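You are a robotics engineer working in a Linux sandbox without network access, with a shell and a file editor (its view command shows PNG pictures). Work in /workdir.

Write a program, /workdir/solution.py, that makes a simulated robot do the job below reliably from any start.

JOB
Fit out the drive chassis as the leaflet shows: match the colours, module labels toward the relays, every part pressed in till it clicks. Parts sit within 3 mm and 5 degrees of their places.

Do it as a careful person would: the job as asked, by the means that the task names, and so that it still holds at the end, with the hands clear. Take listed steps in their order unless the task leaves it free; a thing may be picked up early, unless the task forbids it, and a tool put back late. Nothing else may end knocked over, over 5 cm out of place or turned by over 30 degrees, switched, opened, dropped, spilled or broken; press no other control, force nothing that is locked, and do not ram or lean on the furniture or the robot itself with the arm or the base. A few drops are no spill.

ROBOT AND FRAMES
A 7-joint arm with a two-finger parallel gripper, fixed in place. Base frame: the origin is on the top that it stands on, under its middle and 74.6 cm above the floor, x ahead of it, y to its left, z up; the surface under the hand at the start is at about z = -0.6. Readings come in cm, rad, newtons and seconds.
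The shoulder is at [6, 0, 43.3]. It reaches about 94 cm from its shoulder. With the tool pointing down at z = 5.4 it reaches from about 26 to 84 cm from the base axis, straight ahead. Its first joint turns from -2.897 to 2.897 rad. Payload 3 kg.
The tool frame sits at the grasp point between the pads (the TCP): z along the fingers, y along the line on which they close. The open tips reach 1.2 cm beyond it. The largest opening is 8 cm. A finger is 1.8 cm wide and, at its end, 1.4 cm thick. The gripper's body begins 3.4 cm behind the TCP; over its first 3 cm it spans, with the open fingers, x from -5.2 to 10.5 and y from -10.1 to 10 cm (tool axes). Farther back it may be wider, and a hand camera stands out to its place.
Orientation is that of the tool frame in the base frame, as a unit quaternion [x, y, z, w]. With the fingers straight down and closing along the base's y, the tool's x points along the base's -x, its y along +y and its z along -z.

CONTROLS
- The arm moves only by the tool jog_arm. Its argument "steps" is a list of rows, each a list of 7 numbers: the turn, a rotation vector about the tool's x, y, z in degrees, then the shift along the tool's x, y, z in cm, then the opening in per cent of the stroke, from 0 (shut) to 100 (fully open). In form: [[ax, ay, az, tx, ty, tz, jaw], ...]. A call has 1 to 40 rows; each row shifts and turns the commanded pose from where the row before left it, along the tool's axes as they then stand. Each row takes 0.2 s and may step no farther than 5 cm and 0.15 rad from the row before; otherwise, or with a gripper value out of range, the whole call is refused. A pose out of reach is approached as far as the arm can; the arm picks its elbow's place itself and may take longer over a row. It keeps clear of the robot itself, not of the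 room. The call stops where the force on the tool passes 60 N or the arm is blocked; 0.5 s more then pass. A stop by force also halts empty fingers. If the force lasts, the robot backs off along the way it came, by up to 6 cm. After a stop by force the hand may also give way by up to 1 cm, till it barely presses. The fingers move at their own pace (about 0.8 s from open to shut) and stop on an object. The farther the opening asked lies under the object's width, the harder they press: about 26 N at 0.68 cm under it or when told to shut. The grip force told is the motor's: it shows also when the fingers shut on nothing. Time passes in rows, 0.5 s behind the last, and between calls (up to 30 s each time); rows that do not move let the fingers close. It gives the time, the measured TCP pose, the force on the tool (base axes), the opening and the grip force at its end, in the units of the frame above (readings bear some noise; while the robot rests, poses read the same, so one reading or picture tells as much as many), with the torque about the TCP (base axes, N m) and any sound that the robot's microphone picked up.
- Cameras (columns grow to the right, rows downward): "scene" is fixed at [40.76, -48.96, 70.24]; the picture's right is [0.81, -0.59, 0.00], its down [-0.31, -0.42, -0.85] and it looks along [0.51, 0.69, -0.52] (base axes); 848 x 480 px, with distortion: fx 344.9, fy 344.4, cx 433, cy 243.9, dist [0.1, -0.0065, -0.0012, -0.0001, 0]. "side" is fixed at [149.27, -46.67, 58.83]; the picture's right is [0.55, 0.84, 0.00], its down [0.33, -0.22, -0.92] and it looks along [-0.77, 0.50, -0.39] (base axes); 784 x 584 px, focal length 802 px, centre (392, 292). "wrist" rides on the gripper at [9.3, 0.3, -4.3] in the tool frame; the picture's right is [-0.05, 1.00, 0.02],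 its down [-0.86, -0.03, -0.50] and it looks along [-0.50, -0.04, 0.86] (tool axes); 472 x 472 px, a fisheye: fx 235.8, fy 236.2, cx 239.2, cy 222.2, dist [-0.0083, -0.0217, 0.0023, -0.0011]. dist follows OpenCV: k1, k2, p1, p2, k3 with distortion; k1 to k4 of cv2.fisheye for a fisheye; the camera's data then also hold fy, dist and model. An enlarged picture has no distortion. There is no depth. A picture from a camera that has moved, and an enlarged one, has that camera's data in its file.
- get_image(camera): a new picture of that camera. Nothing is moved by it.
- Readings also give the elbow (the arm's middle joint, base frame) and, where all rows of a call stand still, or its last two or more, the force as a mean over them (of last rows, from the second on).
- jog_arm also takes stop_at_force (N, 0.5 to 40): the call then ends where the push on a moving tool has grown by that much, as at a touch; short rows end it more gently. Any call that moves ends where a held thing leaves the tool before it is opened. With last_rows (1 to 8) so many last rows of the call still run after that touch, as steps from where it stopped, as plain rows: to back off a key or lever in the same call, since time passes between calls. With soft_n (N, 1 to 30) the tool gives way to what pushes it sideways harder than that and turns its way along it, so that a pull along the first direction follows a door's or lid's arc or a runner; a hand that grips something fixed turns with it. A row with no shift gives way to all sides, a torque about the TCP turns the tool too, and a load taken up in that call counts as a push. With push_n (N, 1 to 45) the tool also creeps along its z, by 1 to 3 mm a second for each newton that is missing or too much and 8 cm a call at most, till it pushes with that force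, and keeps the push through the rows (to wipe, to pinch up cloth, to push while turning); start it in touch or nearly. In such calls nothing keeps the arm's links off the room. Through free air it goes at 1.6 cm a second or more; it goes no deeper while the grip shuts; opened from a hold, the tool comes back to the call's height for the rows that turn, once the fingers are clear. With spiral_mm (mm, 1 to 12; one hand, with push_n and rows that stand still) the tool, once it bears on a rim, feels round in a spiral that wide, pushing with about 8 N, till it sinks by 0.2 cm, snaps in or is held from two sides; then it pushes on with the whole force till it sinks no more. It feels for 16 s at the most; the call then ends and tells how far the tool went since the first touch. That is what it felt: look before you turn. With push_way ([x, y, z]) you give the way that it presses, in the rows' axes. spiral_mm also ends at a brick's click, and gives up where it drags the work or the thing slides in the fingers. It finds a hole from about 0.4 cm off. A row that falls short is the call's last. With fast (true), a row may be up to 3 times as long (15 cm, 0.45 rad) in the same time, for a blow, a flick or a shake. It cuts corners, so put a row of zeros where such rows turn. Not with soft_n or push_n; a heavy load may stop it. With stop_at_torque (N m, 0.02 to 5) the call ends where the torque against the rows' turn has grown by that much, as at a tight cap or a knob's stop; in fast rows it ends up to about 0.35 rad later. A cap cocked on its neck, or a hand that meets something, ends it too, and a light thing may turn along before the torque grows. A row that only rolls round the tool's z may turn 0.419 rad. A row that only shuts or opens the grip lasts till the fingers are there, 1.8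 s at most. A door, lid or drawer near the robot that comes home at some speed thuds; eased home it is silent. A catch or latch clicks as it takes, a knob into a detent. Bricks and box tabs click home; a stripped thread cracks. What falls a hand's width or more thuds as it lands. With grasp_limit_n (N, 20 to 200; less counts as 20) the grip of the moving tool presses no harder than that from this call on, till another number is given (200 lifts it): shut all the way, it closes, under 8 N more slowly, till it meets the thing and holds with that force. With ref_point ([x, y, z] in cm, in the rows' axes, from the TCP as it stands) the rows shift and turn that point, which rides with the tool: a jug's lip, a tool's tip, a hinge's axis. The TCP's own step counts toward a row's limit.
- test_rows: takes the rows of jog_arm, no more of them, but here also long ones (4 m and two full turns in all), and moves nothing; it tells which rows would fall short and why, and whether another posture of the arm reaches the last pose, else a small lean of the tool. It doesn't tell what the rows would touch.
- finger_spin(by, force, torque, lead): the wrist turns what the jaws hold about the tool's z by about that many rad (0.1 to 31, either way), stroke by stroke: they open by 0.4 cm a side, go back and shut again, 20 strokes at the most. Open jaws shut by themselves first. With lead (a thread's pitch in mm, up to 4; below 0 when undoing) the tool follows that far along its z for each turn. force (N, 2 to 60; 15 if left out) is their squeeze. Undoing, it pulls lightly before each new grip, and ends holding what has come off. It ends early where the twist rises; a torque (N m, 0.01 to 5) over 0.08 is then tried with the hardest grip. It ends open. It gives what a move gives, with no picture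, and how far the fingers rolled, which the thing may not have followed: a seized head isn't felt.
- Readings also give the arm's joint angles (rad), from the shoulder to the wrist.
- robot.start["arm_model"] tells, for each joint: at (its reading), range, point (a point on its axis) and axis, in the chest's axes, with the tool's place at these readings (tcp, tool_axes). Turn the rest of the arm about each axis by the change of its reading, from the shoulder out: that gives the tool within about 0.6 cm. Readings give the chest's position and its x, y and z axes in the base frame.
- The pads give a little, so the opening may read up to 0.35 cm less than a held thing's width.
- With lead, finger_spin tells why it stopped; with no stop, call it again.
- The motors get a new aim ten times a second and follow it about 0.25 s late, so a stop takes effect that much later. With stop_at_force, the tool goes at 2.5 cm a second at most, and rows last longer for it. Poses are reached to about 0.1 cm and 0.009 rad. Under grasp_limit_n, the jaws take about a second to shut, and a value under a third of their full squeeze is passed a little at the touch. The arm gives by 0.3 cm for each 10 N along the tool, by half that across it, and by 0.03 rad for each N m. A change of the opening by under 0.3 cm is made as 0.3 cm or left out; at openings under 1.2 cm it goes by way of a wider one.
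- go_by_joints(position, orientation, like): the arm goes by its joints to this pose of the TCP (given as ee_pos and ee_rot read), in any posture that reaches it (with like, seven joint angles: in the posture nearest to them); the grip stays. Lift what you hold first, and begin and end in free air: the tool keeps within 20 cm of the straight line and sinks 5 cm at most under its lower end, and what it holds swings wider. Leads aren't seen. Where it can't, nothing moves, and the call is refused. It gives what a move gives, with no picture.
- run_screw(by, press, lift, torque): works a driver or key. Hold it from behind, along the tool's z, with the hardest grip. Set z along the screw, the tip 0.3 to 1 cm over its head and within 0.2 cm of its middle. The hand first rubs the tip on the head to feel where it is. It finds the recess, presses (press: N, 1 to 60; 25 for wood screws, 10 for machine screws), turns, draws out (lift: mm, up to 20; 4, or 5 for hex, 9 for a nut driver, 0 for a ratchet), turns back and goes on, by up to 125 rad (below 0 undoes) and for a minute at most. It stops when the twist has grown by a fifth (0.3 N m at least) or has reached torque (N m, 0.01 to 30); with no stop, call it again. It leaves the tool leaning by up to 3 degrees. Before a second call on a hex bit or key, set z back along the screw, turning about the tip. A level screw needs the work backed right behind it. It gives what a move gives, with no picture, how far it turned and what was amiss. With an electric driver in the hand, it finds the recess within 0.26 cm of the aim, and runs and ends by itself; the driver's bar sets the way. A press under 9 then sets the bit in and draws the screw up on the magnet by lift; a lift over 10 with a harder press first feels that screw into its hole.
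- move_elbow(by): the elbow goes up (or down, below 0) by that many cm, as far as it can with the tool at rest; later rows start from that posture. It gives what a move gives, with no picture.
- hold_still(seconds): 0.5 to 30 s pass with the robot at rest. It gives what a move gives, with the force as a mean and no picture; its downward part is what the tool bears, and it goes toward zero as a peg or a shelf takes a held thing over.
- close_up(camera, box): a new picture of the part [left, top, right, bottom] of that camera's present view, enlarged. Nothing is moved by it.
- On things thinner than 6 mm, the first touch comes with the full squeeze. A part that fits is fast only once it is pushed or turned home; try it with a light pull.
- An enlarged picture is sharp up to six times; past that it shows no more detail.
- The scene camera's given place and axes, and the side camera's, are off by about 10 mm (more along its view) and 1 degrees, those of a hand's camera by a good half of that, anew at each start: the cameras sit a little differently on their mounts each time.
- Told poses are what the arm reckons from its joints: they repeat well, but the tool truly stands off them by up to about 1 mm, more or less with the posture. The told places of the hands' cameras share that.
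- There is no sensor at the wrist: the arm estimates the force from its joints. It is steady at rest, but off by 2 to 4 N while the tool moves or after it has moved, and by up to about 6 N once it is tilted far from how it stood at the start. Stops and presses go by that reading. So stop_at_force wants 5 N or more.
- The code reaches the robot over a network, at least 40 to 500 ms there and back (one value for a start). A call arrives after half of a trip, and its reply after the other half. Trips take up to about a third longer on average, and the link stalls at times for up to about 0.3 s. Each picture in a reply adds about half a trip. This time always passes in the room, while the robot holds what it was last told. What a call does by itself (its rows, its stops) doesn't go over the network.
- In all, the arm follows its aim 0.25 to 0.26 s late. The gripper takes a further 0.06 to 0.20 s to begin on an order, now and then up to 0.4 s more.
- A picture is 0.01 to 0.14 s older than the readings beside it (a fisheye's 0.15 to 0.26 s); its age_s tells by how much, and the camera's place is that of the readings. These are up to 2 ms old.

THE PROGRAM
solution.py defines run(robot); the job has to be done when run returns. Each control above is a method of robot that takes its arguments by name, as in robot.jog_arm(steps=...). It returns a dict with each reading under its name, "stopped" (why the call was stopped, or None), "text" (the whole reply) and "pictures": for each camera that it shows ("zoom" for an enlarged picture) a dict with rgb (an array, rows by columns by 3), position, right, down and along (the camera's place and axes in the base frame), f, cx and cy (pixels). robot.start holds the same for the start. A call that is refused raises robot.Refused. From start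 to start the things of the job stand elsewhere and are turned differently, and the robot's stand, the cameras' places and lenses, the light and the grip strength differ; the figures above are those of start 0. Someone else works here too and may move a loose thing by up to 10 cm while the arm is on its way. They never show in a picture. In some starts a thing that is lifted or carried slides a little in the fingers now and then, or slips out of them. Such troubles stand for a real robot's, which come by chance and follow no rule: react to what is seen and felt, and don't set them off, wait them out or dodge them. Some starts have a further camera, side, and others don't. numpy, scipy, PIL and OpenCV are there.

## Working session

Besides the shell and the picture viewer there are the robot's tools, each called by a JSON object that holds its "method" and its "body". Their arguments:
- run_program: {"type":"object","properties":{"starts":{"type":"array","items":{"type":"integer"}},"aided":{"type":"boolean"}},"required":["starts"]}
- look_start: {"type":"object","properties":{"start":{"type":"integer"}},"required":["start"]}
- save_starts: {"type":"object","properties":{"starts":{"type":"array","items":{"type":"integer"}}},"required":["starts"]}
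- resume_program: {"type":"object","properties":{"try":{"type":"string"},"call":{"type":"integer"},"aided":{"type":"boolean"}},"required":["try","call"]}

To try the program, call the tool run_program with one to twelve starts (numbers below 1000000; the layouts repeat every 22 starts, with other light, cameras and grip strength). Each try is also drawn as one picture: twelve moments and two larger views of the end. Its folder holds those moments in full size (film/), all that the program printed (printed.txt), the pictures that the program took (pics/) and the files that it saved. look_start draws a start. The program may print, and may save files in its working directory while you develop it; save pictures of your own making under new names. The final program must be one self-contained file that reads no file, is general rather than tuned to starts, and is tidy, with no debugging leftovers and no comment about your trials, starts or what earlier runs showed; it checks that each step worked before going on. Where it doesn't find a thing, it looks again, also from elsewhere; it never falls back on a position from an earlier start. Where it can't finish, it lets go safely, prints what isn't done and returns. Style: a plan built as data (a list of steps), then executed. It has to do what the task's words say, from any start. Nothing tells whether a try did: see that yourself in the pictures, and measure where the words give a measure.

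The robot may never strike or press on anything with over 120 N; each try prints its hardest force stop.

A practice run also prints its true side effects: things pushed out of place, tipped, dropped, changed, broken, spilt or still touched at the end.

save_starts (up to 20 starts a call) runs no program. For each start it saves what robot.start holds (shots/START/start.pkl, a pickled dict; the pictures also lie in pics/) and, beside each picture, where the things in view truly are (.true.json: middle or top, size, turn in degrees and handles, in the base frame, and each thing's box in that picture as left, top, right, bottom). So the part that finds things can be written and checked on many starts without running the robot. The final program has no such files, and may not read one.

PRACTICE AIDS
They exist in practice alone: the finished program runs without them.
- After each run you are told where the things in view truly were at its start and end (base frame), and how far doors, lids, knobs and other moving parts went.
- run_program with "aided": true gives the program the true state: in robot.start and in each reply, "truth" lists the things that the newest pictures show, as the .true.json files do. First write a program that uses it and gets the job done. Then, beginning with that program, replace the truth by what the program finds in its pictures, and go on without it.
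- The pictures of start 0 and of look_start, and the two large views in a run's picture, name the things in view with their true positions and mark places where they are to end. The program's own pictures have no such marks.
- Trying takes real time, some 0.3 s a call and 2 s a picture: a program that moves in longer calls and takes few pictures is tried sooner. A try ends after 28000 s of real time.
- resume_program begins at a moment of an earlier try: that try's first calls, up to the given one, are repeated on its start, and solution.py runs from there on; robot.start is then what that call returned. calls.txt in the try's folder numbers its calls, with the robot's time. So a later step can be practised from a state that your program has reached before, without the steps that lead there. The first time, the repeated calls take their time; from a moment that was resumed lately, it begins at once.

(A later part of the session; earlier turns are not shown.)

```bash
cd /workdir/dev; cat src/70_scene.py
```

```text
# ---------------------------------------------------------------- what is known of the bench

SURVEY = [(bearing, 46, 0, 25) for bearing in (-10, 22, 54, 86)] + [(bearing, 58, 180, 34) for bearing in (74, 44, 14, -16)]
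WIDER_SURVEY = [(bearing, 44, 90, 10) for bearing in (-45, -10, 25, 60, 95)]
REACHES = (0.8, 0.55, 0.4, 0.25, 0.15, 0.1, 0.07)


def slab(top):
    return Boxes(pose(at=(0, 0, top - 20)), (300, 300, 20))


class Bench:
    """Finds the fixtures and chooses places to look from."""

    def __init__(self, arm):
        self.arm = arm
        self.scale = 0.965
        self.fixtures = [Thing(kind, kind, seated=True) for kind in ("leaflet", "chassis", *TRAY_SLOTS)]
        self.leaflet, self.chassis, *self.trays = self.fixtures
        self.parts = []
        self.overview = []
        self.palette = None
        self.maps = {}
        self.from_edge = None
        self.resize(1.0)

    @property
    def table(self):
        return self.leaflet.T[2, 3]

    def resize(self, factor):
        self.scale *= factor
        self.leaflet.shape, self.chassis.shape = leaflet_shape(), chassis_shape(self.scale)
        for tray in self.trays:
            tray.shape = tray_shape(self.scale, tray.kind)

    def things(self, *left_out):
        return sum((thing.boxes() for thing in self.fixtures + self.parts
                    if thing.T is not None and thing not in left_out), ROBOT_STAND)

    def obstacles(self, *left_out):
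        return self.things(*left_out) + slab(self.table)

    def planned(self):
        """The room that the modules take up once they and their plugs are in."""
        block = Shape(self.scale, 1.0)
        block.solid(2 * MODULE_X[-1] + 2.6, span(MODULE_Y, 6.4), (0, 8.0))
        block.solid(2 * MODULE_X[-1] + 1.6, span(MODULE_Y + PLUG_ON_MODULE[1], 3.2), (0, 9.9))
        return block.solids.moved(self.chassis.T)

    def go_to_station(self, bearing, radius, yaw, pitch):
        """Takes the camera to a place high above the bench. Tells whether it got there."""
        arm, known = self.arm, all(thing.T is not None for thing in self.fixtures)
        obstacles = self.things() + slab(self.table + 10) if known else ROBOT_STAND + slab(29)
        eye = arm.model.shoulder * (1, 1, 0) + radius * heading(bearing * DEG) + 52 * Z
        return arm.travel(arm.with_camera_at(eye, arm.facing_down(eye, yaw, pitch)), obstacles)

    def sweep(self, stations):
        """Pictures of the whole bench from these stations."""
        arm, views = self.arm, []
        for station in stations:
            foot, way = arm.model.shoulder * (1, 1, 0), heading(station[0] * DEG)
            if self.go_to_station(*station):
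                arm.settle()
                views += [arm.wide_view(), arm.close_view(foot + 40 * way, 20), arm.close_view(foot + 70 * way, 25)]
        return views

    def search_fixtures(self, views, features):
        """The fixtures' rough poses."""
        def fits(thing, guesses, screens):
            return [fit_pose(thing.shape, T, views, screens, (1.0, 0.7, 0.5), LEVEL) for T in guesses]

        def merit(choice):
            overlaps = sum(gap(A, B)[0] < 15 for (A, _), (B, _) in itertools.combinations(choice, 2))
            return sum(agreement for _, agreement in choice) - overlaps

        leaflet = max(fits(self.leaflet, locate_leaflet(features), ROBOT_STAND), key=lambda fit: fit[1])[0]
        tall = ROBOT_STAND + self.leaflet.shape.solids.moved(leaflet)
        options = [fits(thing, locate(thing.shape, views, tall), tall) for thing in self.fixtures[1:]]
        return [leaflet] + [T for T, _ in max(itertools.product(*options), key=merit)]

    def place_fixtures(self, views):
        """Calibrates the camera on the views and finds the fixtures in them. Tells whether all are there."""
        arm = self.arm
        arm.mount_error, features = triangulate(views)
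        arm.joint_errors = np.zeros(7)
        arm.correct(views)
        found = self.search_fixtures(views, features)
        table = np.median([T[2, 3] for T in found[1:]])
        for thing, T in zip(self.fixtures, found):
            thing.T = shifted(T, (table - T[2, 3]) * Z)
        for reach in np.geomspace(1.6, 0.08, 22):
            self.resize(adjust(self.fixtures, views, arm, reach))
        return all(self.agreement(thing, views) > 0.7 for thing in self.fixtures)

    def agreement(self, thing, views):
        return fit_pose(thing.shape, thing.T, views, self.things(thing), (0.5,), LEVEL)[1]

    def find_fixtures(self):
        self.arm.jog(shifted(self.arm.aim, Z * max(0, 42 - self.arm.tool[2, 3])), 4)
        for stations in (SURVEY, WIDER_SURVEY):
            self.overview += self.sweep(stations)
            if self.place_fixtures(self.overview) and self.place_fixtures(self.overview + self.chassis_views()):
                return self.learn_palette()
        raise Setback("the chassis, a tray or the leaflet wasn't found")

    def relocate(self, holder, T):
        """Gives a thing a new pose, and moves along what is seated in it. Gives the change."""
        change, carried = T @ inverse(holder.T), [holder]
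        for thing in carried:
            thing.T = change @ thing.T
            carried += [part for part in self.parts if part.seated and part.holder is thing]
        return change

    def refit(self, holder, views, held=None):
        """Fits a level thing anew, near where it was. Gives the change of its pose."""
        screens = self.things(holder, held).near(holder.T[:3, 3], 30)
        fits = [fit_pose(holder.shape, holder.T, views, screens, REACHES[first:], LEVEL) for first in (4, 2, 0)]
        T, agreement = max(fits, key=lambda fit: fit[1])
        if agreement < (0.75 if holder in self.trays else 0.5):
            raise Setback(f"the {holder.name} isn't where it was")
        return self.relocate(holder, T)

    def follow_fixtures(self, views):
        """Follows fixtures that views of the whole bench show at a new place."""
        def slide(thing, T):
            self.relocate(thing, shifted(T, (thing.T - T)[2, 3] * Z))

        if any(self.agreement(thing, views) < 0.7 for thing in self.fixtures):
            for thing, T in zip(self.fixtures, self.search_fixtures(views, triangulate(views)[1])):
                slide(thing, T)
        for tray in self.trays:
            slide(tray, fit_pose(tray.shape, tray.T, views, self.things(tray), (1.2, *REACHES[:4]), LEVEL)[0])

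    def resurvey(self, stations):
        """Looks over the whole bench again. Follows fixtures that were moved, and forgets parts that are gone."""
        views = self.sweep(stations)
        if stations is SURVEY:
            self.follow_fixtures(views)
        for part in self.parts:
            if part.T is not None and not part.seated:
                rgb, shares = body_colours(part.shape, part.T, views, self.things(part))
                if shares @ self.palette.likeness(part.colour, rgb) < 0.15:
                    part.T = None
        self.map_colours(views)

    def viewpoints(self, point, distance, leans):
        """Tool poses from which the camera sees the point, and the directions from the point to it."""
        arm = self.arm
        sights = np.array([Z] + [unit(Z + slope * heading(angle * DEG)) for slope in (0.35, 0.7) for angle in range(0, 360, 30)])
        rivals = [part for part in self.parts if part.T is not None and np.linalg.norm(part.T[:3, 3] - point) < 1.5]
        sights = sights[(self.things(*rivals).first_hit(point, sights) > distance) | (sights[:, 2] == 1)]
        axes = np.array([arm.facing_down(point, yaw, *lean) for yaw in range(0, 360, 45) for lean in leans])
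        sight, axis = (index.ravel() for index in np.indices((len(sights), len(axes))))
        looking = -(sights[sight, None] @ axes[axis])[:, 0]
        clear = (looking @ arm.mount[:3, 2] > np.cos(33 * DEG)) & (looking[:, 0] > -0.55)
        return arm.with_camera_at(point + distance * sights[sight[clear]], axes[axis[clear]]), sights[sight[clear]]

    def visit(self, tools, costs):
        """Takes the arm to the cheapest of these poses above the work that it can reach. Gives its index, or None."""
        arm, obstacles = self.arm, self.things() + slab(self.table + 8)
        roomy = np.flatnonzero(room_for(hand_boxes(arm.width) + arm.load, tools, obstacles).min(1) > 1.5)
        order = roomy[np.argsort(costs[roomy])]
        for chosen in np.split(order, range(40, len(order), 40)) if len(order) else ():
            postures, strain = arm.model.postures(tools[chosen], obstacles, arm.joints)
            for i in np.argsort(costs[chosen] + strain)[:min(3, np.isfinite(strain).sum())]:
                if arm.travel(tools[chosen[i]], obstacles, postures[i]):
                    arm.settle()
                    return chosen[i]
        return None

    def chassis_views(self):
        """Looks at the chassis with the hand turned and leant in many ways, which fixes the calibration."""
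        middle = apply(self.chassis.T, 5 * Z)
        tools, _ = self.viewpoints(middle, 21, [(0, 0), (-30, 0), (40, 0), (0, 35), (0, -35)])
        costs, views = np.zeros(len(tools)), []
        for _ in range(8):
            if (visited := self.visit(tools, costs)) is None:
                break
            costs += 4 * np.exp(dot(tools[:, :3, :3], tools[visited, :3, :3]).sum(1) - 3)
            views.append(self.arm.close_view(apply(self.chassis.T, 2 * Z), 11))
        return views

    def look_round(self, point, radius):
        """Yields close pictures of a place: from above, then from well separated directions."""
        arm = self.arm
        tools, sights = self.viewpoints(point, 20, [(0, 0), (-25, 0), (25, 0), (45, 0)])
        costs = 0.3 * (3 - dot(tools[:, :3, :3], arm.tool[:3, :3]).sum(1)) + 3 * (1 + tools[:, 2, 2])
        for steepness in itertools.chain([-20], itertools.repeat(3)):
            if (visited := self.visit(tools, costs + steepness * sights[:, 2])) is None:
                return
            costs += 8 * np.exp(8 * (sights @ sights[visited] - 1))
            yield arm.close_view(point, radius)

    def look_over(self, fixture):
        """Fits the chassis or a tray anew to three pictures of it, and gives them."""
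        views = list(itertools.islice(self.look_round(apply(fixture.T, 5 * Z), 12), 3))
        if not views:
            raise Setback(f"the {fixture.name} can't be looked at")
        self.refit(fixture, views)
        return views

    def follow_trays(self, point):
        """Looks whether a tray beside this point was pushed."""
        try:
            for tray in self.trays:
                if tray.boxes().distances(point[None]).min() < 5:
                    self.look_over(tray)
        except Setback:
            self.resurvey(SURVEY)

    def colours_at(self, points, screens):
        """What the overview shows at these points, wherever it sees them."""
        found = []
        for view in self.overview:
            pixels = view.project(points)
            seen = view.shows(pixels) & ((screens + view.hand).first_hit(view.eye, points - view.eye) > 0.995)
            found.append(sample(view.rgb, pixels[seen]))
        return np.concatenate(found)

    def learn_palette(self):
        grid = np.array(list(itertools.product(np.arange(-20, 21), np.arange(-14, 15), [0])))
        paper = self.colours_at(apply(self.leaflet.T @ LEAFLET_FACE, grid + 15 * Y), self.things())
        paper = paper[(paper.min(1) > np.median(paper.min(1))) & (paper.max(1) < 250)]
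        mat = self.colours_at(apply(self.chassis.T, 1.5 * grid), self.things())
        tray = self.colours_at(apply(self.trays[0].T, 0.4 * grid + TRAY_TOP * Z), self.things())
        self.palette = Palette(*(np.median(colours, 0) for colours in (paper, mat, tray)))

    def read_labels(self, labels, colours):
        """The colours in the order in which these labels on the chassis show them."""
        rows = [np.linspace((x - 0.4 * width, y, BOARD_TOP), (x + 0.4 * width, y, BOARD_TOP)) for x, y, width in labels]
        seen = [self.colours_at(apply(self.chassis.T, self.scale * row), self.things()) for row in rows]
        return max(itertools.permutations(colours), key=lambda order: sum(
            self.palette.likeness(colour, rgb).sum() / (len(rgb) + 1) for colour, rgb in zip(order, seen)))

    def novelty(self, view, points, rgb):
        """From 0.4 to 1, how much the view's colours at these points differ from the first picture from that place."""
        first = min(self.overview, key=lambda other: gap(other.camera, view.camera)[0] + np.abs(other.centre - view.centre).sum() / 100)
        if first is view or gap(first.camera, view.camera)[0] > 1 or not len(points):
            return 1.0
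        change = np.log(rgb + 20.0) - np.log(sample(first.rgb, first.project(points)) + 20.0)
        return np.clip(5 * np.abs(change - np.median(change, 0)).max(1), 0.4, 1)

    def map_colours(self, views):
        """Lays the views on the map at the heights that parts reach to, leaving out the leaflet."""
        screens = ROBOT_STAND + self.trays[0].boxes() + self.trays[1].boxes()
        self.maps = {height: [] for height in (1.3, 2.4, 3.6, 4.8, 6.4)}
        for view, (height, layers) in itertools.product(views, self.maps.items()):
            laid, weight = from_above(view, view.rgb, self.table + height, screens, self.leaflet.boxes().grown(0.3))
            seen = weight > 0.3
            novelty = self.novelty(view, np.insert(MAP_CELLS[seen], 2, self.table + height, 1), laid[seen])
            layers.append((seen, laid[seen], weight[seen] ** 2 * (1 if view.fisheye is None else 0.3), novelty))

    def colour_map(self, colour, height):
        """How much of the colour each cell of the map shows, and whether it was seen."""
        total, weights = np.zeros((2,) + MAP_CELLS.shape[:2])
        for seen, rgb, weight, novelty in self.maps[height]:
            total[seen] += weight * novelty * self.palette.likeness(colour, rgb)
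            weights[seen] += weight
        return total / (weights + 0.05), weights / (weights + 0.05)

    def spots(self, part, count, lost_at=None):
        """Places that have a patch of the part's colour and size and no other part, the best first."""
        size, heights = (1.7, (2.4, 6.4)) if part.kind == "module" else (0.6, (1.3, 2.4, 3.6, 4.8))
        found = []
        for height in heights:
            share, seen = self.colour_map(part.colour, height)
            middle, around, counted = (cv2.GaussianBlur(layer ** 2, (0, 0), times * size / CELL)
                                       for layer, times in ((share, 1), (share, 3), (seen, 3)))
            response = middle - 1.5 * around / (counted + 0.01)
            for cell in peaks(response, 30, 1.5):
                foot = np.array([*MAP_CELLS[cell], self.table])
                under = [thing for thing in self.fixtures if thing.boxes().distances(foot[None] + Z).min() < 0]
                middle = 0.6 * height if part.kind == "module" else 3.0 if under or height > 3 else 1.1
                likely = 1 if lost_at is None else 1 + 4 * np.exp(-np.linalg.norm((foot - lost_at)[:2]) / 12)
                likely *= 0.2 if self.chassis in under else 1 if self.from_edge[cell] else 0.3
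                if np.arctan2(foot[1], foot[0] - self.arm.model.shoulder[0]) < FARTHEST_LEFT:
                    found.append((response[cell] * likely, foot + middle * Z))
        taken, chosen = self.things(part, *self.fixtures).grown(0.3), []
        for response, point in sorted(found, key=lambda spot: -spot[0]):
            if (response > 0.002 and np.isinf(taken.first_hit(point + 60 * Z, -Z[None])[0])
                    and all(np.linalg.norm(point - other) > 1 + 2 * size for other in chosen)):
                chosen.append(point)
        return chosen[:count]

    def fit_part(self, part, T, views, reaches=None, stiffness=FREE):
        """Fits the part from this pose. Gives its pose and a score from 0 to 1 by edges, colour and support.

        Colour counts only in a free fit: the others follow a known part, often in the hand's shade.
        """
        screens = self.things(part).near(T[:3, 3], 30)
        reaches = reaches or REACHES[0 if part.kind == "module" else 2:]
        sharpest = max(view.resolution(T[:3, 3]) for view in views)
        T, score = fit_pose(part.shape, T, views, screens, np.maximum(reaches, 1.5 / sharpest), stiffness)
        if stiffness is FREE:
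            score *= self.palette.fits(part.colour, *body_colours(part.shape, T, views, screens))
        fixed = self.obstacles(part, *(other for other in self.parts if not other.seated))
        sunk = -room_for(part.shape.solids[:1], T, fixed.near(T[:3, 3], 6)).min()
        return T, score * np.clip(1.25 - sunk, 0, 1)

    def track(self, part, expected, views, stiffness=FREE):
        """Fits the part near where it is expected, from more guesses the worse it fits. Gives its pose and score."""
        def merit(fit):
            return fit[1] - np.dot(gap(fit[0], expected), (0.06, 0.002))

        def around(T, shift, angle, count):
            sight, across = unit(T[:3, 3] - views[-1].eye), self.arm.tool[:3, 1]
            ways = np.c_[[angle * across * (stiffness is not LEVEL), 0 * Z, 0 * Z],
                         [0 * Z, shift * sight, shift * np.cross(sight, across)]]
            steps = np.unique(np.array(list(itertools.product(range(-count, count + 1), repeat=3))) @ ways, axis=0)
            return [self.fit_part(part, nudged(T, step), views, REACHES[4 - count:], stiffness) for step in steps]

        best = max((self.fit_part(part, expected, views, REACHES[first:], stiffness) for first in (4, 2, 1)), key=merit)
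        for shift, enough in ((0.25, 0.86), (0.7, 0.75)):
            if best[1] < enough or gap(best[0], expected)[0] > 0.3:
                best = max([best] + around(best[0], shift, 0.4 * shift, 1), key=merit)
        if best[1] < 0.75 and self.arm.holding:
            best = max([best] + around(expected, 0.3 * part.shape.high[2], 0.2, 3), key=merit)
        return best if best[1] > 0.86 else max([best] + around(best[0], 0.3, 0.12, 1), key=merit)

    def right_way_round(self, part, T, views):
        """This pose, or one with the part's body turned end for end if that explains clearly more edges."""
        shape, screens = part.shape, self.things(part).near(T[:3, 3], 30)
        middle = pose(at=shape.skin[shape.paint == "body", 2].mean() * Z)
        best, most = T, evidence(shape, T, views, screens) + 8
        for axis in (X, Y, Z) if part.kind == "module" else (X,):
            turned, score = self.fit_part(part, T @ middle @ pose(turn(np.pi * axis)) @ inverse(middle), views)
            if score > 0.7 and (amount := evidence(shape, turned, views, screens)) > most:
                best, most = turned, amount
        return best

    def recognise(self, part, point, views):
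        """Searches the views for the part near the point, however it lies. Gives its pose and score."""
        best = pose(at=point), 0.0
        for resting in (True, False, True):
            if best[1] < 0.85:
                guesses = rough_poses(part.shape, orientations(part.kind, resting), best[0][:3, 3] if resting else point,
                                      views, partial(self.palette.likeness, part.colour), 5)
                best = max([best] + [self.fit_part(part, T, views) for T in guesses], key=lambda fit: fit[1])
        return best

    def inspect(self, part, point):
        """Looks closely for the part near the point, and notes its pose. Tells whether it is there."""
        sights = self.look_round(point, np.linalg.norm(part.shape.high) + 2)
        views, T, score = list(itertools.islice(sights, 2)), None, 0
        if views and part.T is not None:
            T, score = self.fit_part(part, part.T, views)
        if views and score < 0.85:
            T, score = max((T, score), self.recognise(part, point, views), key=lambda fit: fit[1])
        if 0.3 < score < 0.85:
            views += itertools.islice(sights, 1)
            fits = [self.recognise(part, near, views) for near in (point, T[:3, 3])]
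            T, score = max(self.track(part, T, views), *fits, key=lambda fit: fit[1])
        part.T = self.right_way_round(part, T, views) if score > 0.7 else None
        return part.T is not None

    def search(self, part, count, lost_at=None):
        return any(self.inspect(part, point) for point in self.spots(part, count, lost_at))

    def find(self, part, *elsewhere):
        """Finds the part where it is thought to be or at one of these points, else on new maps of the bench."""
        lost_at = None if part.T is None else part.T[:3, 3]
        if lost_at is not None:
            self.follow_trays(lost_at)
            if any(self.inspect(part, point) for point in (lost_at, *elsewhere)):
                return
        for stations, count in ((SURVEY, 5), (WIDER_SURVEY, 8)):
            self.resurvey(stations)
            if self.search(part, count, lost_at):
                return
        raise Setback("it wasn't found")

    def find_parts(self):
        self.map_colours(self.overview)
        mat = cv2.erode((self.colour_map("mat", 1.3)[0] > 0.6).astype(np.uint8), np.ones((5, 5)))
        outline = max(cv2.findContours(mat, cv2.RETR_EXTERNAL, cv2.CHAIN_APPROX_SIMPLE)[0], key=cv2.contourArea)
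        mat = cv2.fillConvexPoly(np.zeros_like(mat), cv2.convexHull(outline), 1)
        self.from_edge = CELL * cv2.distanceTransform(mat, cv2.DIST_L2, 5)
        shapes = {part.kind: part_shape(self.scale, part.kind) for part in self.parts}
        for part in self.parts:
            part.shape = shapes[part.kind]
        for part in sorted(self.parts, key=lambda part: (part.colour not in TINTS, -part.shape.high.prod())):
            self.search(part, 4)
```

```bash
cd /workdir/dev; cat src/80_planning.py
```

```text
# ---------------------------------------------------------------- choosing grips and places

PAD = np.array(list(itertools.product(np.linspace(-0.8, 0.8, 9), [0], np.linspace(-0.5, 1.1, 9))))
PAD_MIDDLE, PAD_AREA = 0.3, 3.24
EXTRA_MOVE, AWKWARD, NO_GRIP = 3.0, 4.0, 16.0
OVERTRAVEL = 0.25
EASY_REACH = 55
TAKING, LEAVING = {1.6: 0, 1.0: 0.4, 0.6: 1.5}, {1.2: 0, 0.7: 0.2, 0.35: 1.0}


@dataclass
class Grips:
    """Ways to hold a part: tool poses in its frame, its width there, the opening to come with, the area held, costs."""
    tools: np.ndarray
    widths: np.ndarray
    openings: np.ndarray
    areas: np.ndarray
    costs: np.ndarray

    def __getitem__(self, chosen):
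        return Grips(*(column[chosen] for column in vars(self).values()))

    def charged(self, extra):
        """These grips at a further cost, without those for which it is infinite."""
        return replace(self, costs=self.costs + extra)[np.isfinite(extra)]


def groups_of(rows):
    """The first of each kind of equal rows, and each row's kind."""
    _, first, kinds = np.unique(np.round(rows).astype(int), axis=0, return_index=True, return_inverse=True)
    return first, kinds


def grips_across(shape, axis):
    """Tool poses that close along this axis of the part, from all round it; its width there; the areas held."""
    solids = shape.solids
    high, low = solids.reach(axis).max(), -solids.reach(-axis).max()
    across = np.arange(-6, 7) * 0.16 * (shape.high[0] + 0.5)
    along = np.arange(-3, 4) * 0.46 * np.sqrt(shape.high[2])
    spots = ([0], along[2:5], along[1:]) if axis[0] else (across, [0], along[1:]) if axis[1] else (across, along[3:5], [0])
    first = with_up(axis, [0])[0, 0]
    axes = np.concatenate([turn(np.outer(np.arange(0, 360, 7.5) * DEG, axis))
                           @ np.column_stack([np.cross(way, first), way, first]) for way in (axis, -axis)])
    middles = np.array(list(itertools.product(*spots)))[:, None] + (high + low) / 2 * axis
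    tools = pose(axes, middles - PAD_MIDDLE * axes[:, :, 2]).reshape(-1, 4, 4)
    tools = tools[room_for(hand_boxes(high - low)[6:], tools, solids).min(1) > 0.3]

    pads = (PAD @ tools[:, :3, :3].transpose(0, 2, 1) + tools[:, None, :3, 3]).reshape(-1, 3)
    areas = PAD_AREA
    for way in (axis, -axis):
        faces = [solids[i] for i in np.flatnonzero(solids.reach(way) > solids.reach(way).max() - 0.17)]
        touched = [face.distances(pads + np.outer((face.poses[0, :3, 3] - pads) @ axis, axis))[0] < 0 for face in faces]
        areas = np.minimum(areas, PAD_AREA * np.any(touched, 0).reshape(len(tools), -1).mean(1))
    return tools[areas > 0.2], high - low, areas[areas > 0.2]


@cache
def grips_for(shape, kind):
    """Grips on a part's opposite faces. Those from top to foot hold poorly and are a last resort."""
    sets = [grips_across(shape, axis) for axis in (X, Y, Z)]
    if kind == "battery":
        tools, width, areas = sets[0]
        middle = np.abs(tools[:, 1, 3] + PAD_MIDDLE * tools[:, 1, 2]) < 0.1
        sets[:2] = [(spin @ tools[middle], width, 2 * areas[middle]) for spin in pose(with_up(Z, range(0, 180, 15)))]
    tools, widths, areas = zip(*sets)
    tools, widths, areas = np.concatenate(tools), np.repeat(widths, [len(a) for a in areas]), np.concatenate(areas)
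    lever = np.linalg.norm(tools[:, :3, 3] + PAD_MIDDLE * tools[:, :3, 2], axis=1)
    return Grips(tools, widths, widths + 1.0, areas, 1.2 / areas + 0.2 * lever + AWKWARD * np.abs(tools[:, 2, 1]))


def tightness(tools, openings, obstacles, boxes=slice(None)):
    """A cost for how close the hand comes to the obstacles, infinite where it would touch them."""
    costs, fingers = np.zeros(len(tools)), (np.arange(len(hand_boxes(0).poses)) < 6)[boxes]
    for opening in np.unique(openings):
        chosen = openings == opening
        spare = room_for(hand_boxes(opening)[boxes], tools[chosen], obstacles, 1.6) - np.where(fingers, 0.08, 0.2)
        costs[chosen] = np.where(spare < 0, np.inf, 2 * np.exp(-spare.clip(0) / np.where(fingers, 0.12, 0.35))).max(1)
    return costs


def best_openings(tools, widths, margins, obstacles):
    """How far to open the fingers at each of these poses, and what their tightness costs."""
    openings, costs = widths + 0.0, np.full(len(tools), np.inf)
    for margin, extra in margins.items():
        chosen = np.flatnonzero(costs > extra)
        tried = np.minimum(widths[chosen] + margin, Arm.STROKE)
        cost = tightness(tools[chosen], tried, obstacles) + extra
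        better = cost <= costs[chosen]
        openings[chosen[better]], costs[chosen[better]] = tried[better], cost[better]
    return openings, costs


@dataclass
class Goal:
    """Poses that a part may be put in, and what it costs to finish from each. A holder has a hole for it."""
    poses: np.ndarray
    costs: np.ndarray
    floor: float
    holder: Thing = None


@dataclass
class Move:
    cost: float
    grip: Grips
    T: np.ndarray
    holder: Thing


class Planner:
    """Plans the next move of a part: into its seat, else to stand it up, else to lay it where it can be stood up."""

    def __init__(self, bench, part, shunned=(), without=()):
        self.bench, self.part, self.shunned = bench, part, shunned
        overhang = [bench.leaflet.boxes()[0].moved(pose(at=-depth * Z)) for depth in (4, 8, 12)]
        self.things, self.table = sum(overhang, bench.things(part, *without)), slab(bench.table)
        self.grips = grips_for(part.shape, part.kind)

    def effort(self, tools):
        """The arm's cost for each of these tool poses, infinite where it can't come down to them."""
        return self.bench.arm.model.postures(tools, self.things + self.table, lift=10)[1]

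    def strain(self, tools):
        """The effort for many poses, which similar ones share; more near poses that have failed."""
        if not len(tools):
            return np.zeros(0)
        stretch = np.maximum(np.linalg.norm(tools[:, :3, 3] - self.bench.arm.model.shoulder, axis=1) - 82, 0) ** 2 / 5
        first, kinds = groups_of(np.c_[20 * tools[:, :3, 1], 20 * tools[:, :3, 2], stretch])
        costs = self.effort(tools[first])[kinds]
        for T in self.shunned:
            costs += 4 * np.exp(8 * (dot(tools[:, :3, :3], T[:3, :3]).sum(1) - 3) - np.linalg.norm(tools[:, :3, 3] - T[:3, 3], axis=1) / 5)
        return costs

    def face_up(self, direction):
        """The part's direction that points up when it rests on the face most nearly opposite to this one."""
        face = max((X, -X, Y, -Y, Z, -Z), key=direction.dot)
        return unit(face + abs(face[0]) * SLOPE_WHEN_LYING.get(self.part.kind, 0) * Z)

    def picks(self, more=Boxes()):
        """The grips with which the part can be taken from where it is, even with more things about."""
        T, grips = self.part.T, self.grips
        grips = grips[grips.tools[:, :3, 2] @ T[2, :3] < -0.45]
        grips = grips.charged(tightness(T @ grips.tools, grips.openings, self.table))
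        openings, costs = best_openings(T @ grips.tools, grips.widths, TAKING, self.things + more)
        grips = replace(grips, openings=openings).charged(costs)
        tools = T @ grips.tools
        grips = grips.charged(self.strain(tools) + 1 + tools[:, 2, 2])
        return grips[grips.costs < NO_GRIP]

    def price(self, grips, goal):
        """The cost of each grip at each pose of the goal. Only the likelier grips are worked out."""
        prices = np.full((len(grips.costs), len(goal.poses)), np.inf)
        tools = goal.poses[0] @ grips.tools
        likely = np.flatnonzero(tools[:, 2, 2] < -0.45)
        tools, openings = tools[likely], grips.widths[likely] + 0.9
        floor = slab(goal.floor)
        overhanging = 1 + tightness(tools, openings, floor, slice(8)) + tightness(tools, openings, self.table)
        guess = grips.costs[likely] + np.minimum(tightness(tools, openings, floor), overhanging)
        kinds = groups_of(np.c_[20 * tools[:, :3, 1], 20 * tools[:, :3, 2]])[1]
        for kind in np.unique(kinds):
            guess[kinds == kind] += 0.3 * guess[kinds == kind].argsort().argsort()
        likely = likely[guess.argsort()[:min(400 // len(goal.poses), np.isfinite(guess).sum())]]

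        tools = (goal.poses @ grips.tools[likely, None]).reshape(-1, 4, 4)
        costs = best_openings(tools, np.repeat(grips.widths[likely], len(goal.poses)), LEAVING, self.things + self.table)[1]
        costs[np.isfinite(costs)] += self.strain(tools[np.isfinite(costs)])
        prices[likely] = costs.reshape(-1, len(goal.poses)) + grips.costs[likely, None] + goal.costs
        return prices

    def free_spots(self, count):
        """Roomy points on the mat and on the trays' tops, well within reach, and their costs."""
        bench, radius = self.bench, np.linalg.norm(self.part.shape.high[1:])
        cells = MAP_CELLS[::3, ::3][bench.from_edge[::3, ::3] > 10]
        points = np.c_[cells, np.full(len(cells), bench.table)]
        room = sum((thing.boxes() for thing in bench.trays), Boxes()).distances(points + Z).min(0) - radius
        for tray in bench.trays:
            local = apply(inverse(tray.T), points)[:, :2] / bench.scale
            slots = np.array(TRAY_SLOTS[tray.kind])
            from_slots = (np.abs(local[:, None] - slots[:, :2]) - slots[:, 2:] / 2).max(2).min(1)
            on_top = (np.abs(local) < np.array([10, 13]) - radius).all(1) & (from_slots > min(radius, 3))
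            points[on_top, 2], room[on_top] = bench.table + tray.shape.high[2], np.inf
        others = bench.things(self.part, *bench.trays)
        room = np.minimum(room, others.distances(points + Z).min(0) - radius)
        tall = (others + bench.planned()).distances(points + 8 * Z).min(0)
        overhead = (ROBOT_STAND + bench.leaflet.boxes()).distances(points + 12 * Z).min(0)
        costs = (((np.linalg.norm(cells - bench.arm.model.shoulder[:2], axis=1) - EASY_REACH) / 13) ** 2
                 + 3 * np.exp(-tall / 7) + 4 * np.exp(-overhead / 12) + 4 * np.exp(-room / 2)
                 + 0.012 * np.linalg.norm(points - self.part.T[:3, 3], axis=1)
                 + 0.012 * np.linalg.norm(points - bench.chassis.T[:3, 3], axis=1) + np.where(room > 2.5, 0, np.inf))
        for _ in range(count):
            best = costs.argmin()
            if np.isfinite(costs[best]):
                yield points[best], costs[best]
                costs[np.linalg.norm(points - points[best], axis=1) < 9] = np.inf

    def rests(self, up):
        """Goals on free flat spots, with this direction of the part pointing up."""
        height, turns = self.part.shape.solids.reach(-up).max(), with_up(up, range(0, 360, 30))
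        return [Goal(pose(turns, point + height * Z), np.full(len(turns), cost), point[2])
                for point, cost in self.free_spots(3)]

    def stands(self):
        """Goals in which the part stands. A fuse's blade is too thin for that without a slot."""
        if self.part.kind != "fuse":
            return self.rests(Z)
        bench, goals = self.bench, []
        tray, others = bench.trays[1], bench.things(self.part, *bench.fixtures)
        for x, y, width, _ in NARROW_SLOTS:
            poses = self.part.poses_in(tray.T, (x, y, TRAY_TOP + FUSE_SHOULDER))
            cost = 0.5 / width + 3 * np.exp(-bench.planned().distances(poses[:1, :3, 3]).min() / 7)
            if others.distances(poses[:1, :3, 3]).min() > 1.6:
                goals.append(Goal(poses, np.full(2, cost), bench.table + tray.shape.high[2], tray))
        return goals

    def leading_to(self, goals, next_goals, grips):
        """The goals, charged with the cost of going on from them to the next goals by these grips."""
        if not goals or not next_goals:
            return []
        grips = grips[grips.tools[:, :3, 2] @ goals[0].poses[0, 2, :3] < -0.45]
        grips = grips[np.isfinite(tightness(goals[0].poses[0] @ grips.tools, grips.openings, slab(goals[0].floor)))]
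        onward = np.min([self.price(grips, goal).min(1) for goal in next_goals], 0)
        grips = grips.charged(onward - grips.costs + EXTRA_MOVE)
        return [replace(goal, costs=self.price(grips, goal).min(0, initial=np.inf)) for goal in goals]

    def for_seating(self, grips):
        """The grips that can push the part home: from above, best on its broad sides and over its foot."""
        foot = (0, MODULE_FOOT_Y * (self.part.kind == "module"))
        lean, aside = 1 + grips.tools[:, 2, 2], np.linalg.norm(grips.tools[:, :2, 3] - foot, axis=1)
        endwise = np.abs(grips.tools[:, 1, 1]) * (self.part.kind != "battery")
        return grips.charged(np.where(lean < 0.16, 20 * lean + aside + 2.5 * endwise + 2 / grips.areas - 2 / PAD_AREA, np.inf))

    def stages(self, grips, seating):
        """Yields the grips and goals for one move, each stage a move farther from the seat than the last."""
        part, seat, firm = self.part, self.part.seats(), self.grips[self.grips.costs < AWKWARD]
        rim = seat[0, 2, 3] + part.shape.low[2] + FOOT_LENGTH[part.kind] * self.bench.scale
        seat = [Goal(shifted(seat, -OVERTRAVEL * Z), np.zeros(len(seat)), rim, part.holder)]
        if seating:
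            yield self.for_seating(grips), seat
        stands = self.leading_to(self.stands(), seat, self.for_seating(firm))
        yield grips, stands
        up = part.T[2, :3]
        yield grips, [goal for side in (X, -X) if side @ up > -0.5
                      for goal in self.leading_to(self.rests(self.face_up(side)), stands, firm)]
        yield grips, [replace(goal, costs=goal.costs + 10 * EXTRA_MOVE) for goal in self.rests(self.face_up(up))]

    def best_move(self, grips, goal):
        """The cheapest move to the goal with one of these grips."""
        part, prices = self.part, self.price(grips, goal)
        grip, place = np.unravel_index(prices.argsort(axis=None)[:40], prices.shape)
        efforts = self.effort(part.T @ grips.tools[grip]) + self.effort(goal.poses[place] @ grips.tools[grip])
        costs = np.where(np.isfinite(efforts), prices[grip, place], np.inf)
        T = shifted(goal.poses[place[costs.argmin()]], OVERTRAVEL * Z * (goal.holder is part.holder))
        return Move(costs.min(), grips[grip[costs.argmin()]], T, goal.holder)

    def choose(self, grips, seating=True):
        """The best move with one of these grips, or None."""
        moves, best = [], None
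        for usable, goals in self.stages(grips, seating) if len(grips.costs) else ():
            moves += [self.best_move(usable, goal) for goal in goals if len(usable.costs)]
            best = min((move for move in moves if move.cost < np.inf), key=lambda move: move.cost, default=None)
            if best and best.cost < min((goal.costs.min() for goal in goals), default=0) + grips.costs.min() + 2 * EXTRA_MOVE:
                break
        return best

    def refuge(self, grip):
        """The nearest pose at which the hand, turned as it is, sets the held part on a free spot; or None."""
        tool, middle = self.part.T @ grip.tools, self.part.T[:3, 3]
        part_depth = self.part.boxes().reach(-Z).max() + middle[2]
        hand_depth = hand_boxes(grip.openings).moved(tool).reach(-Z).max() + middle[2] + 0.3
        for point, _ in sorted(self.free_spots(5), key=lambda spot: np.linalg.norm(spot[0] - middle)):
            goal = shifted(tool[None], point - middle + max(part_depth, hand_depth) * Z)
            if hand_depth < part_depth + 2 and tightness(goal, grip.openings[None], self.things) + self.effort(goal) < np.inf:
                return goal[0]
        return None

    def touches(self):
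        """Tool poses that put the shut fingertips on top of the part, and their costs."""
        boxes, middle = self.part.boxes(), self.part.T[:3, 3]
        tools, costs, top = [], [], boxes.reach(Z).max() - middle[2]
        for aside in [0 * X] + [0.45 * self.part.shape.high[1] * heading(angle * DEG) for angle in range(0, 360, 60)]:
            depth = boxes.first_hit(middle + aside + 9 * Z, -Z[None])[0]
            for pitch in (0, -20, 20, -40, -55) if depth < 10 else ():
                axes = with_up(-Z, range(0, 360, 15)) @ turn(Y * pitch * DEG)
                lowest = np.c_[-0.9 * np.sign(axes[:, 2, 0].round(3)), np.zeros(len(axes)), np.full(len(axes), 1.2)]
                tools += list(pose(axes, middle + aside + (9 - depth) * Z - dot(axes, lowest[:, None])))
                costs += [abs(pitch) / 25 + 1.5 * aside.any() + 3 * (top - 9 + depth)] * len(axes)
        tools = np.reshape(tools, (-1, 4, 4))
        costs = costs + tightness(tools, np.zeros(len(tools)), self.things + self.table)
        return tools[np.isfinite(costs)], costs[np.isfinite(costs)] + self.strain(tools[np.isfinite(costs)])

    def floors(self, points):
        """The height of what is under each of these points, seen from far above."""
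        eye = self.part.T[:3, 3] + 2000 * Z
        return eye[2] + (self.things + self.table).first_hit(eye, points - eye) * (points - eye)[:, 2]

    def rests_on(self, thing):
        return room_for(self.part.shape.solids, shifted(self.part.T, -0.6 * Z), thing.boxes()).min() < -0.1

    def slides(self):
        """Straight ways along which the part can slide, also up onto a tray that it is propped on.

        Gives them, the part's flat poses at their ends, and the room round it there: none where it can't lie flat.
        """
        bench, part, up = self.bench, self.part, self.face_up(self.part.T[2, :3])
        solids, normal = part.shape.solids, part.T[:3, :3] @ up
        flat = nudged(part.T, np.r_[np.cross(normal, Z), (solids.reach(-up).max() - part.T[2, 3]) * Z])
        ways = np.array([np.outer(np.arange(0, 13, 0.5), heading(angle * DEG)) for angle in range(0, 360, 10)])

        def free_from(T):
            room = room_for(solids, shifted(T, ways + 0.3 * Z), self.things).min(2)
            return np.minimum.accumulate(room, 1) > min(0.2, room[0, 0] - 0.06)

        free = free_from(part.T)
        on_smooth_side = abs(up[0]) > 0.9 and part.T[2, 2] > -0.1
        if on_smooth_side and normal[2] < 0.98 and any(self.rests_on(tray) for tray in bench.trays):
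            uphill = unit(ways) @ unit(normal * (1, 1, 0)) < -0.75
            free |= uphill & free_from(shifted(flat, (bench.table + TRAY_TOP * bench.scale) * Z))
        ways = ways[:, 3::3][free[:, 3::3]]
        floors = np.array([self.floors(part.T[:3, 3] + ways + 0.6 * part.shape.high[1] * side) for side in (X, Y, -X, -Y)])
        ends = shifted(flat, ways + np.outer(floors.max(0), Z))
        return ways, ends, room_for(solids, shifted(ends, 0.3 * Z), self.things).min(1) * (np.ptp(floors, axis=0) < 0.3)

    def awkwardness(self, ends, room):
        """Roughly how hard the part is to take at each of these flat poses."""
        part, places = self.part, ends[:, :3, 3]
        grips = self.grips[(self.grips.costs < AWKWARD) & (self.grips.tools[:, :3, 2] @ self.face_up(part.T[2, :3]) < -0.85)]
        grips = grips[np.argsort(grips.costs)]
        grips = grips[groups_of(np.c_[2 * grips.tools[:, :3, 1], 3 * grips.tools[:, :3, 2]])[0]]
        tools = (shifted(ends, Z)[:, None] @ grips.tools).reshape(-1, 4, 4)
        taking = tightness(tools, np.tile(np.minimum(grips.widths + 2.4, 9), len(ends)), self.things.grown(0.4))
        taking = taking.reshape(len(ends), len(grips.costs)).min(1, initial=NO_GRIP)
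        reach, before = (np.abs(np.linalg.norm((at - self.bench.arm.model.shoulder)[..., :2], axis=-1) - EASY_REACH)
                         for at in (places, part.T[:3, 3]))
        reach[reach > max(24, before - 3)] = np.inf
        return (np.where((room > 0.1) & (reach < 24), taking, NO_GRIP) + 2 * np.exp(-room.clip(0) / 1.5)
                + 3 * np.exp(-self.things.distances(places + 7 * Z).min(0) / 8) + 0.5 * np.maximum(reach - 21, 0))

    def drag(self, worst, former_places=()):
        """The best pose and way for dragging the part under the fingertips, or None if that costs more than worst."""
        (tools, costs), (ways, ends, room), best = self.touches(), self.slides(), None
        tools, costs = tools[np.isfinite(costs)], costs[np.isfinite(costs)]
        at_ends = self.awkwardness(ends, room) + 0.12 * np.linalg.norm(ways, axis=1)
        for place in former_places:
            at_ends += 0.5 + 6 * np.exp(-np.linalg.norm(ends[:, :2, 3] - place[:2], axis=1) / 2)
        for i in at_ends.argsort()[:40]:
            if at_ends[i] + 0.5 * costs.min(initial=np.inf) < worst:
                steps = np.linspace(0, ways[i], int(np.linalg.norm(ways[i])) + 2)[1:]
                total = costs + np.max([tightness(shifted(tools, step), 0 * costs, self.things) for step in steps], 0)
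                total[np.isfinite(total)] += self.strain(shifted(tools[np.isfinite(total)], ways[i]))
                if at_ends[i] + 0.5 * total.min() < worst:
                    worst, best = at_ends[i] + 0.5 * total.min(), (tools[total.argmin()], ways[i])
        return best

    def blocker(self):
        """The nearest loose part without which this one could be taken, at once or after a drag; or None."""
        def distance(other):
            return gap(other.T, self.part.T)[0]

        loose = sorted((other for other in self.bench.parts if other is not self.part and other.T is not None
                        and not other.seated and distance(other) < 16), key=distance)
        for gone in [[other] for other in loose] + [loose] * (len(loose) > 1):
            freed = Planner(self.bench, self.part, without=gone)
            if len(freed.picks().costs) or freed.drag(NO_GRIP):
                return gone[0]
        return None

    def in_the_way(self):
        """Whether the part touches the chassis, or would be hard to take once the modules stand beside it."""
        part, planned = self.part, self.bench.planned()
        return self.rests_on(self.bench.chassis) or (room_for(part.shape.solids, part.T, planned, 10.0).min() < 10
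                                                     and self.picks(planned).costs.min(initial=np.inf) > AWKWARD)
```

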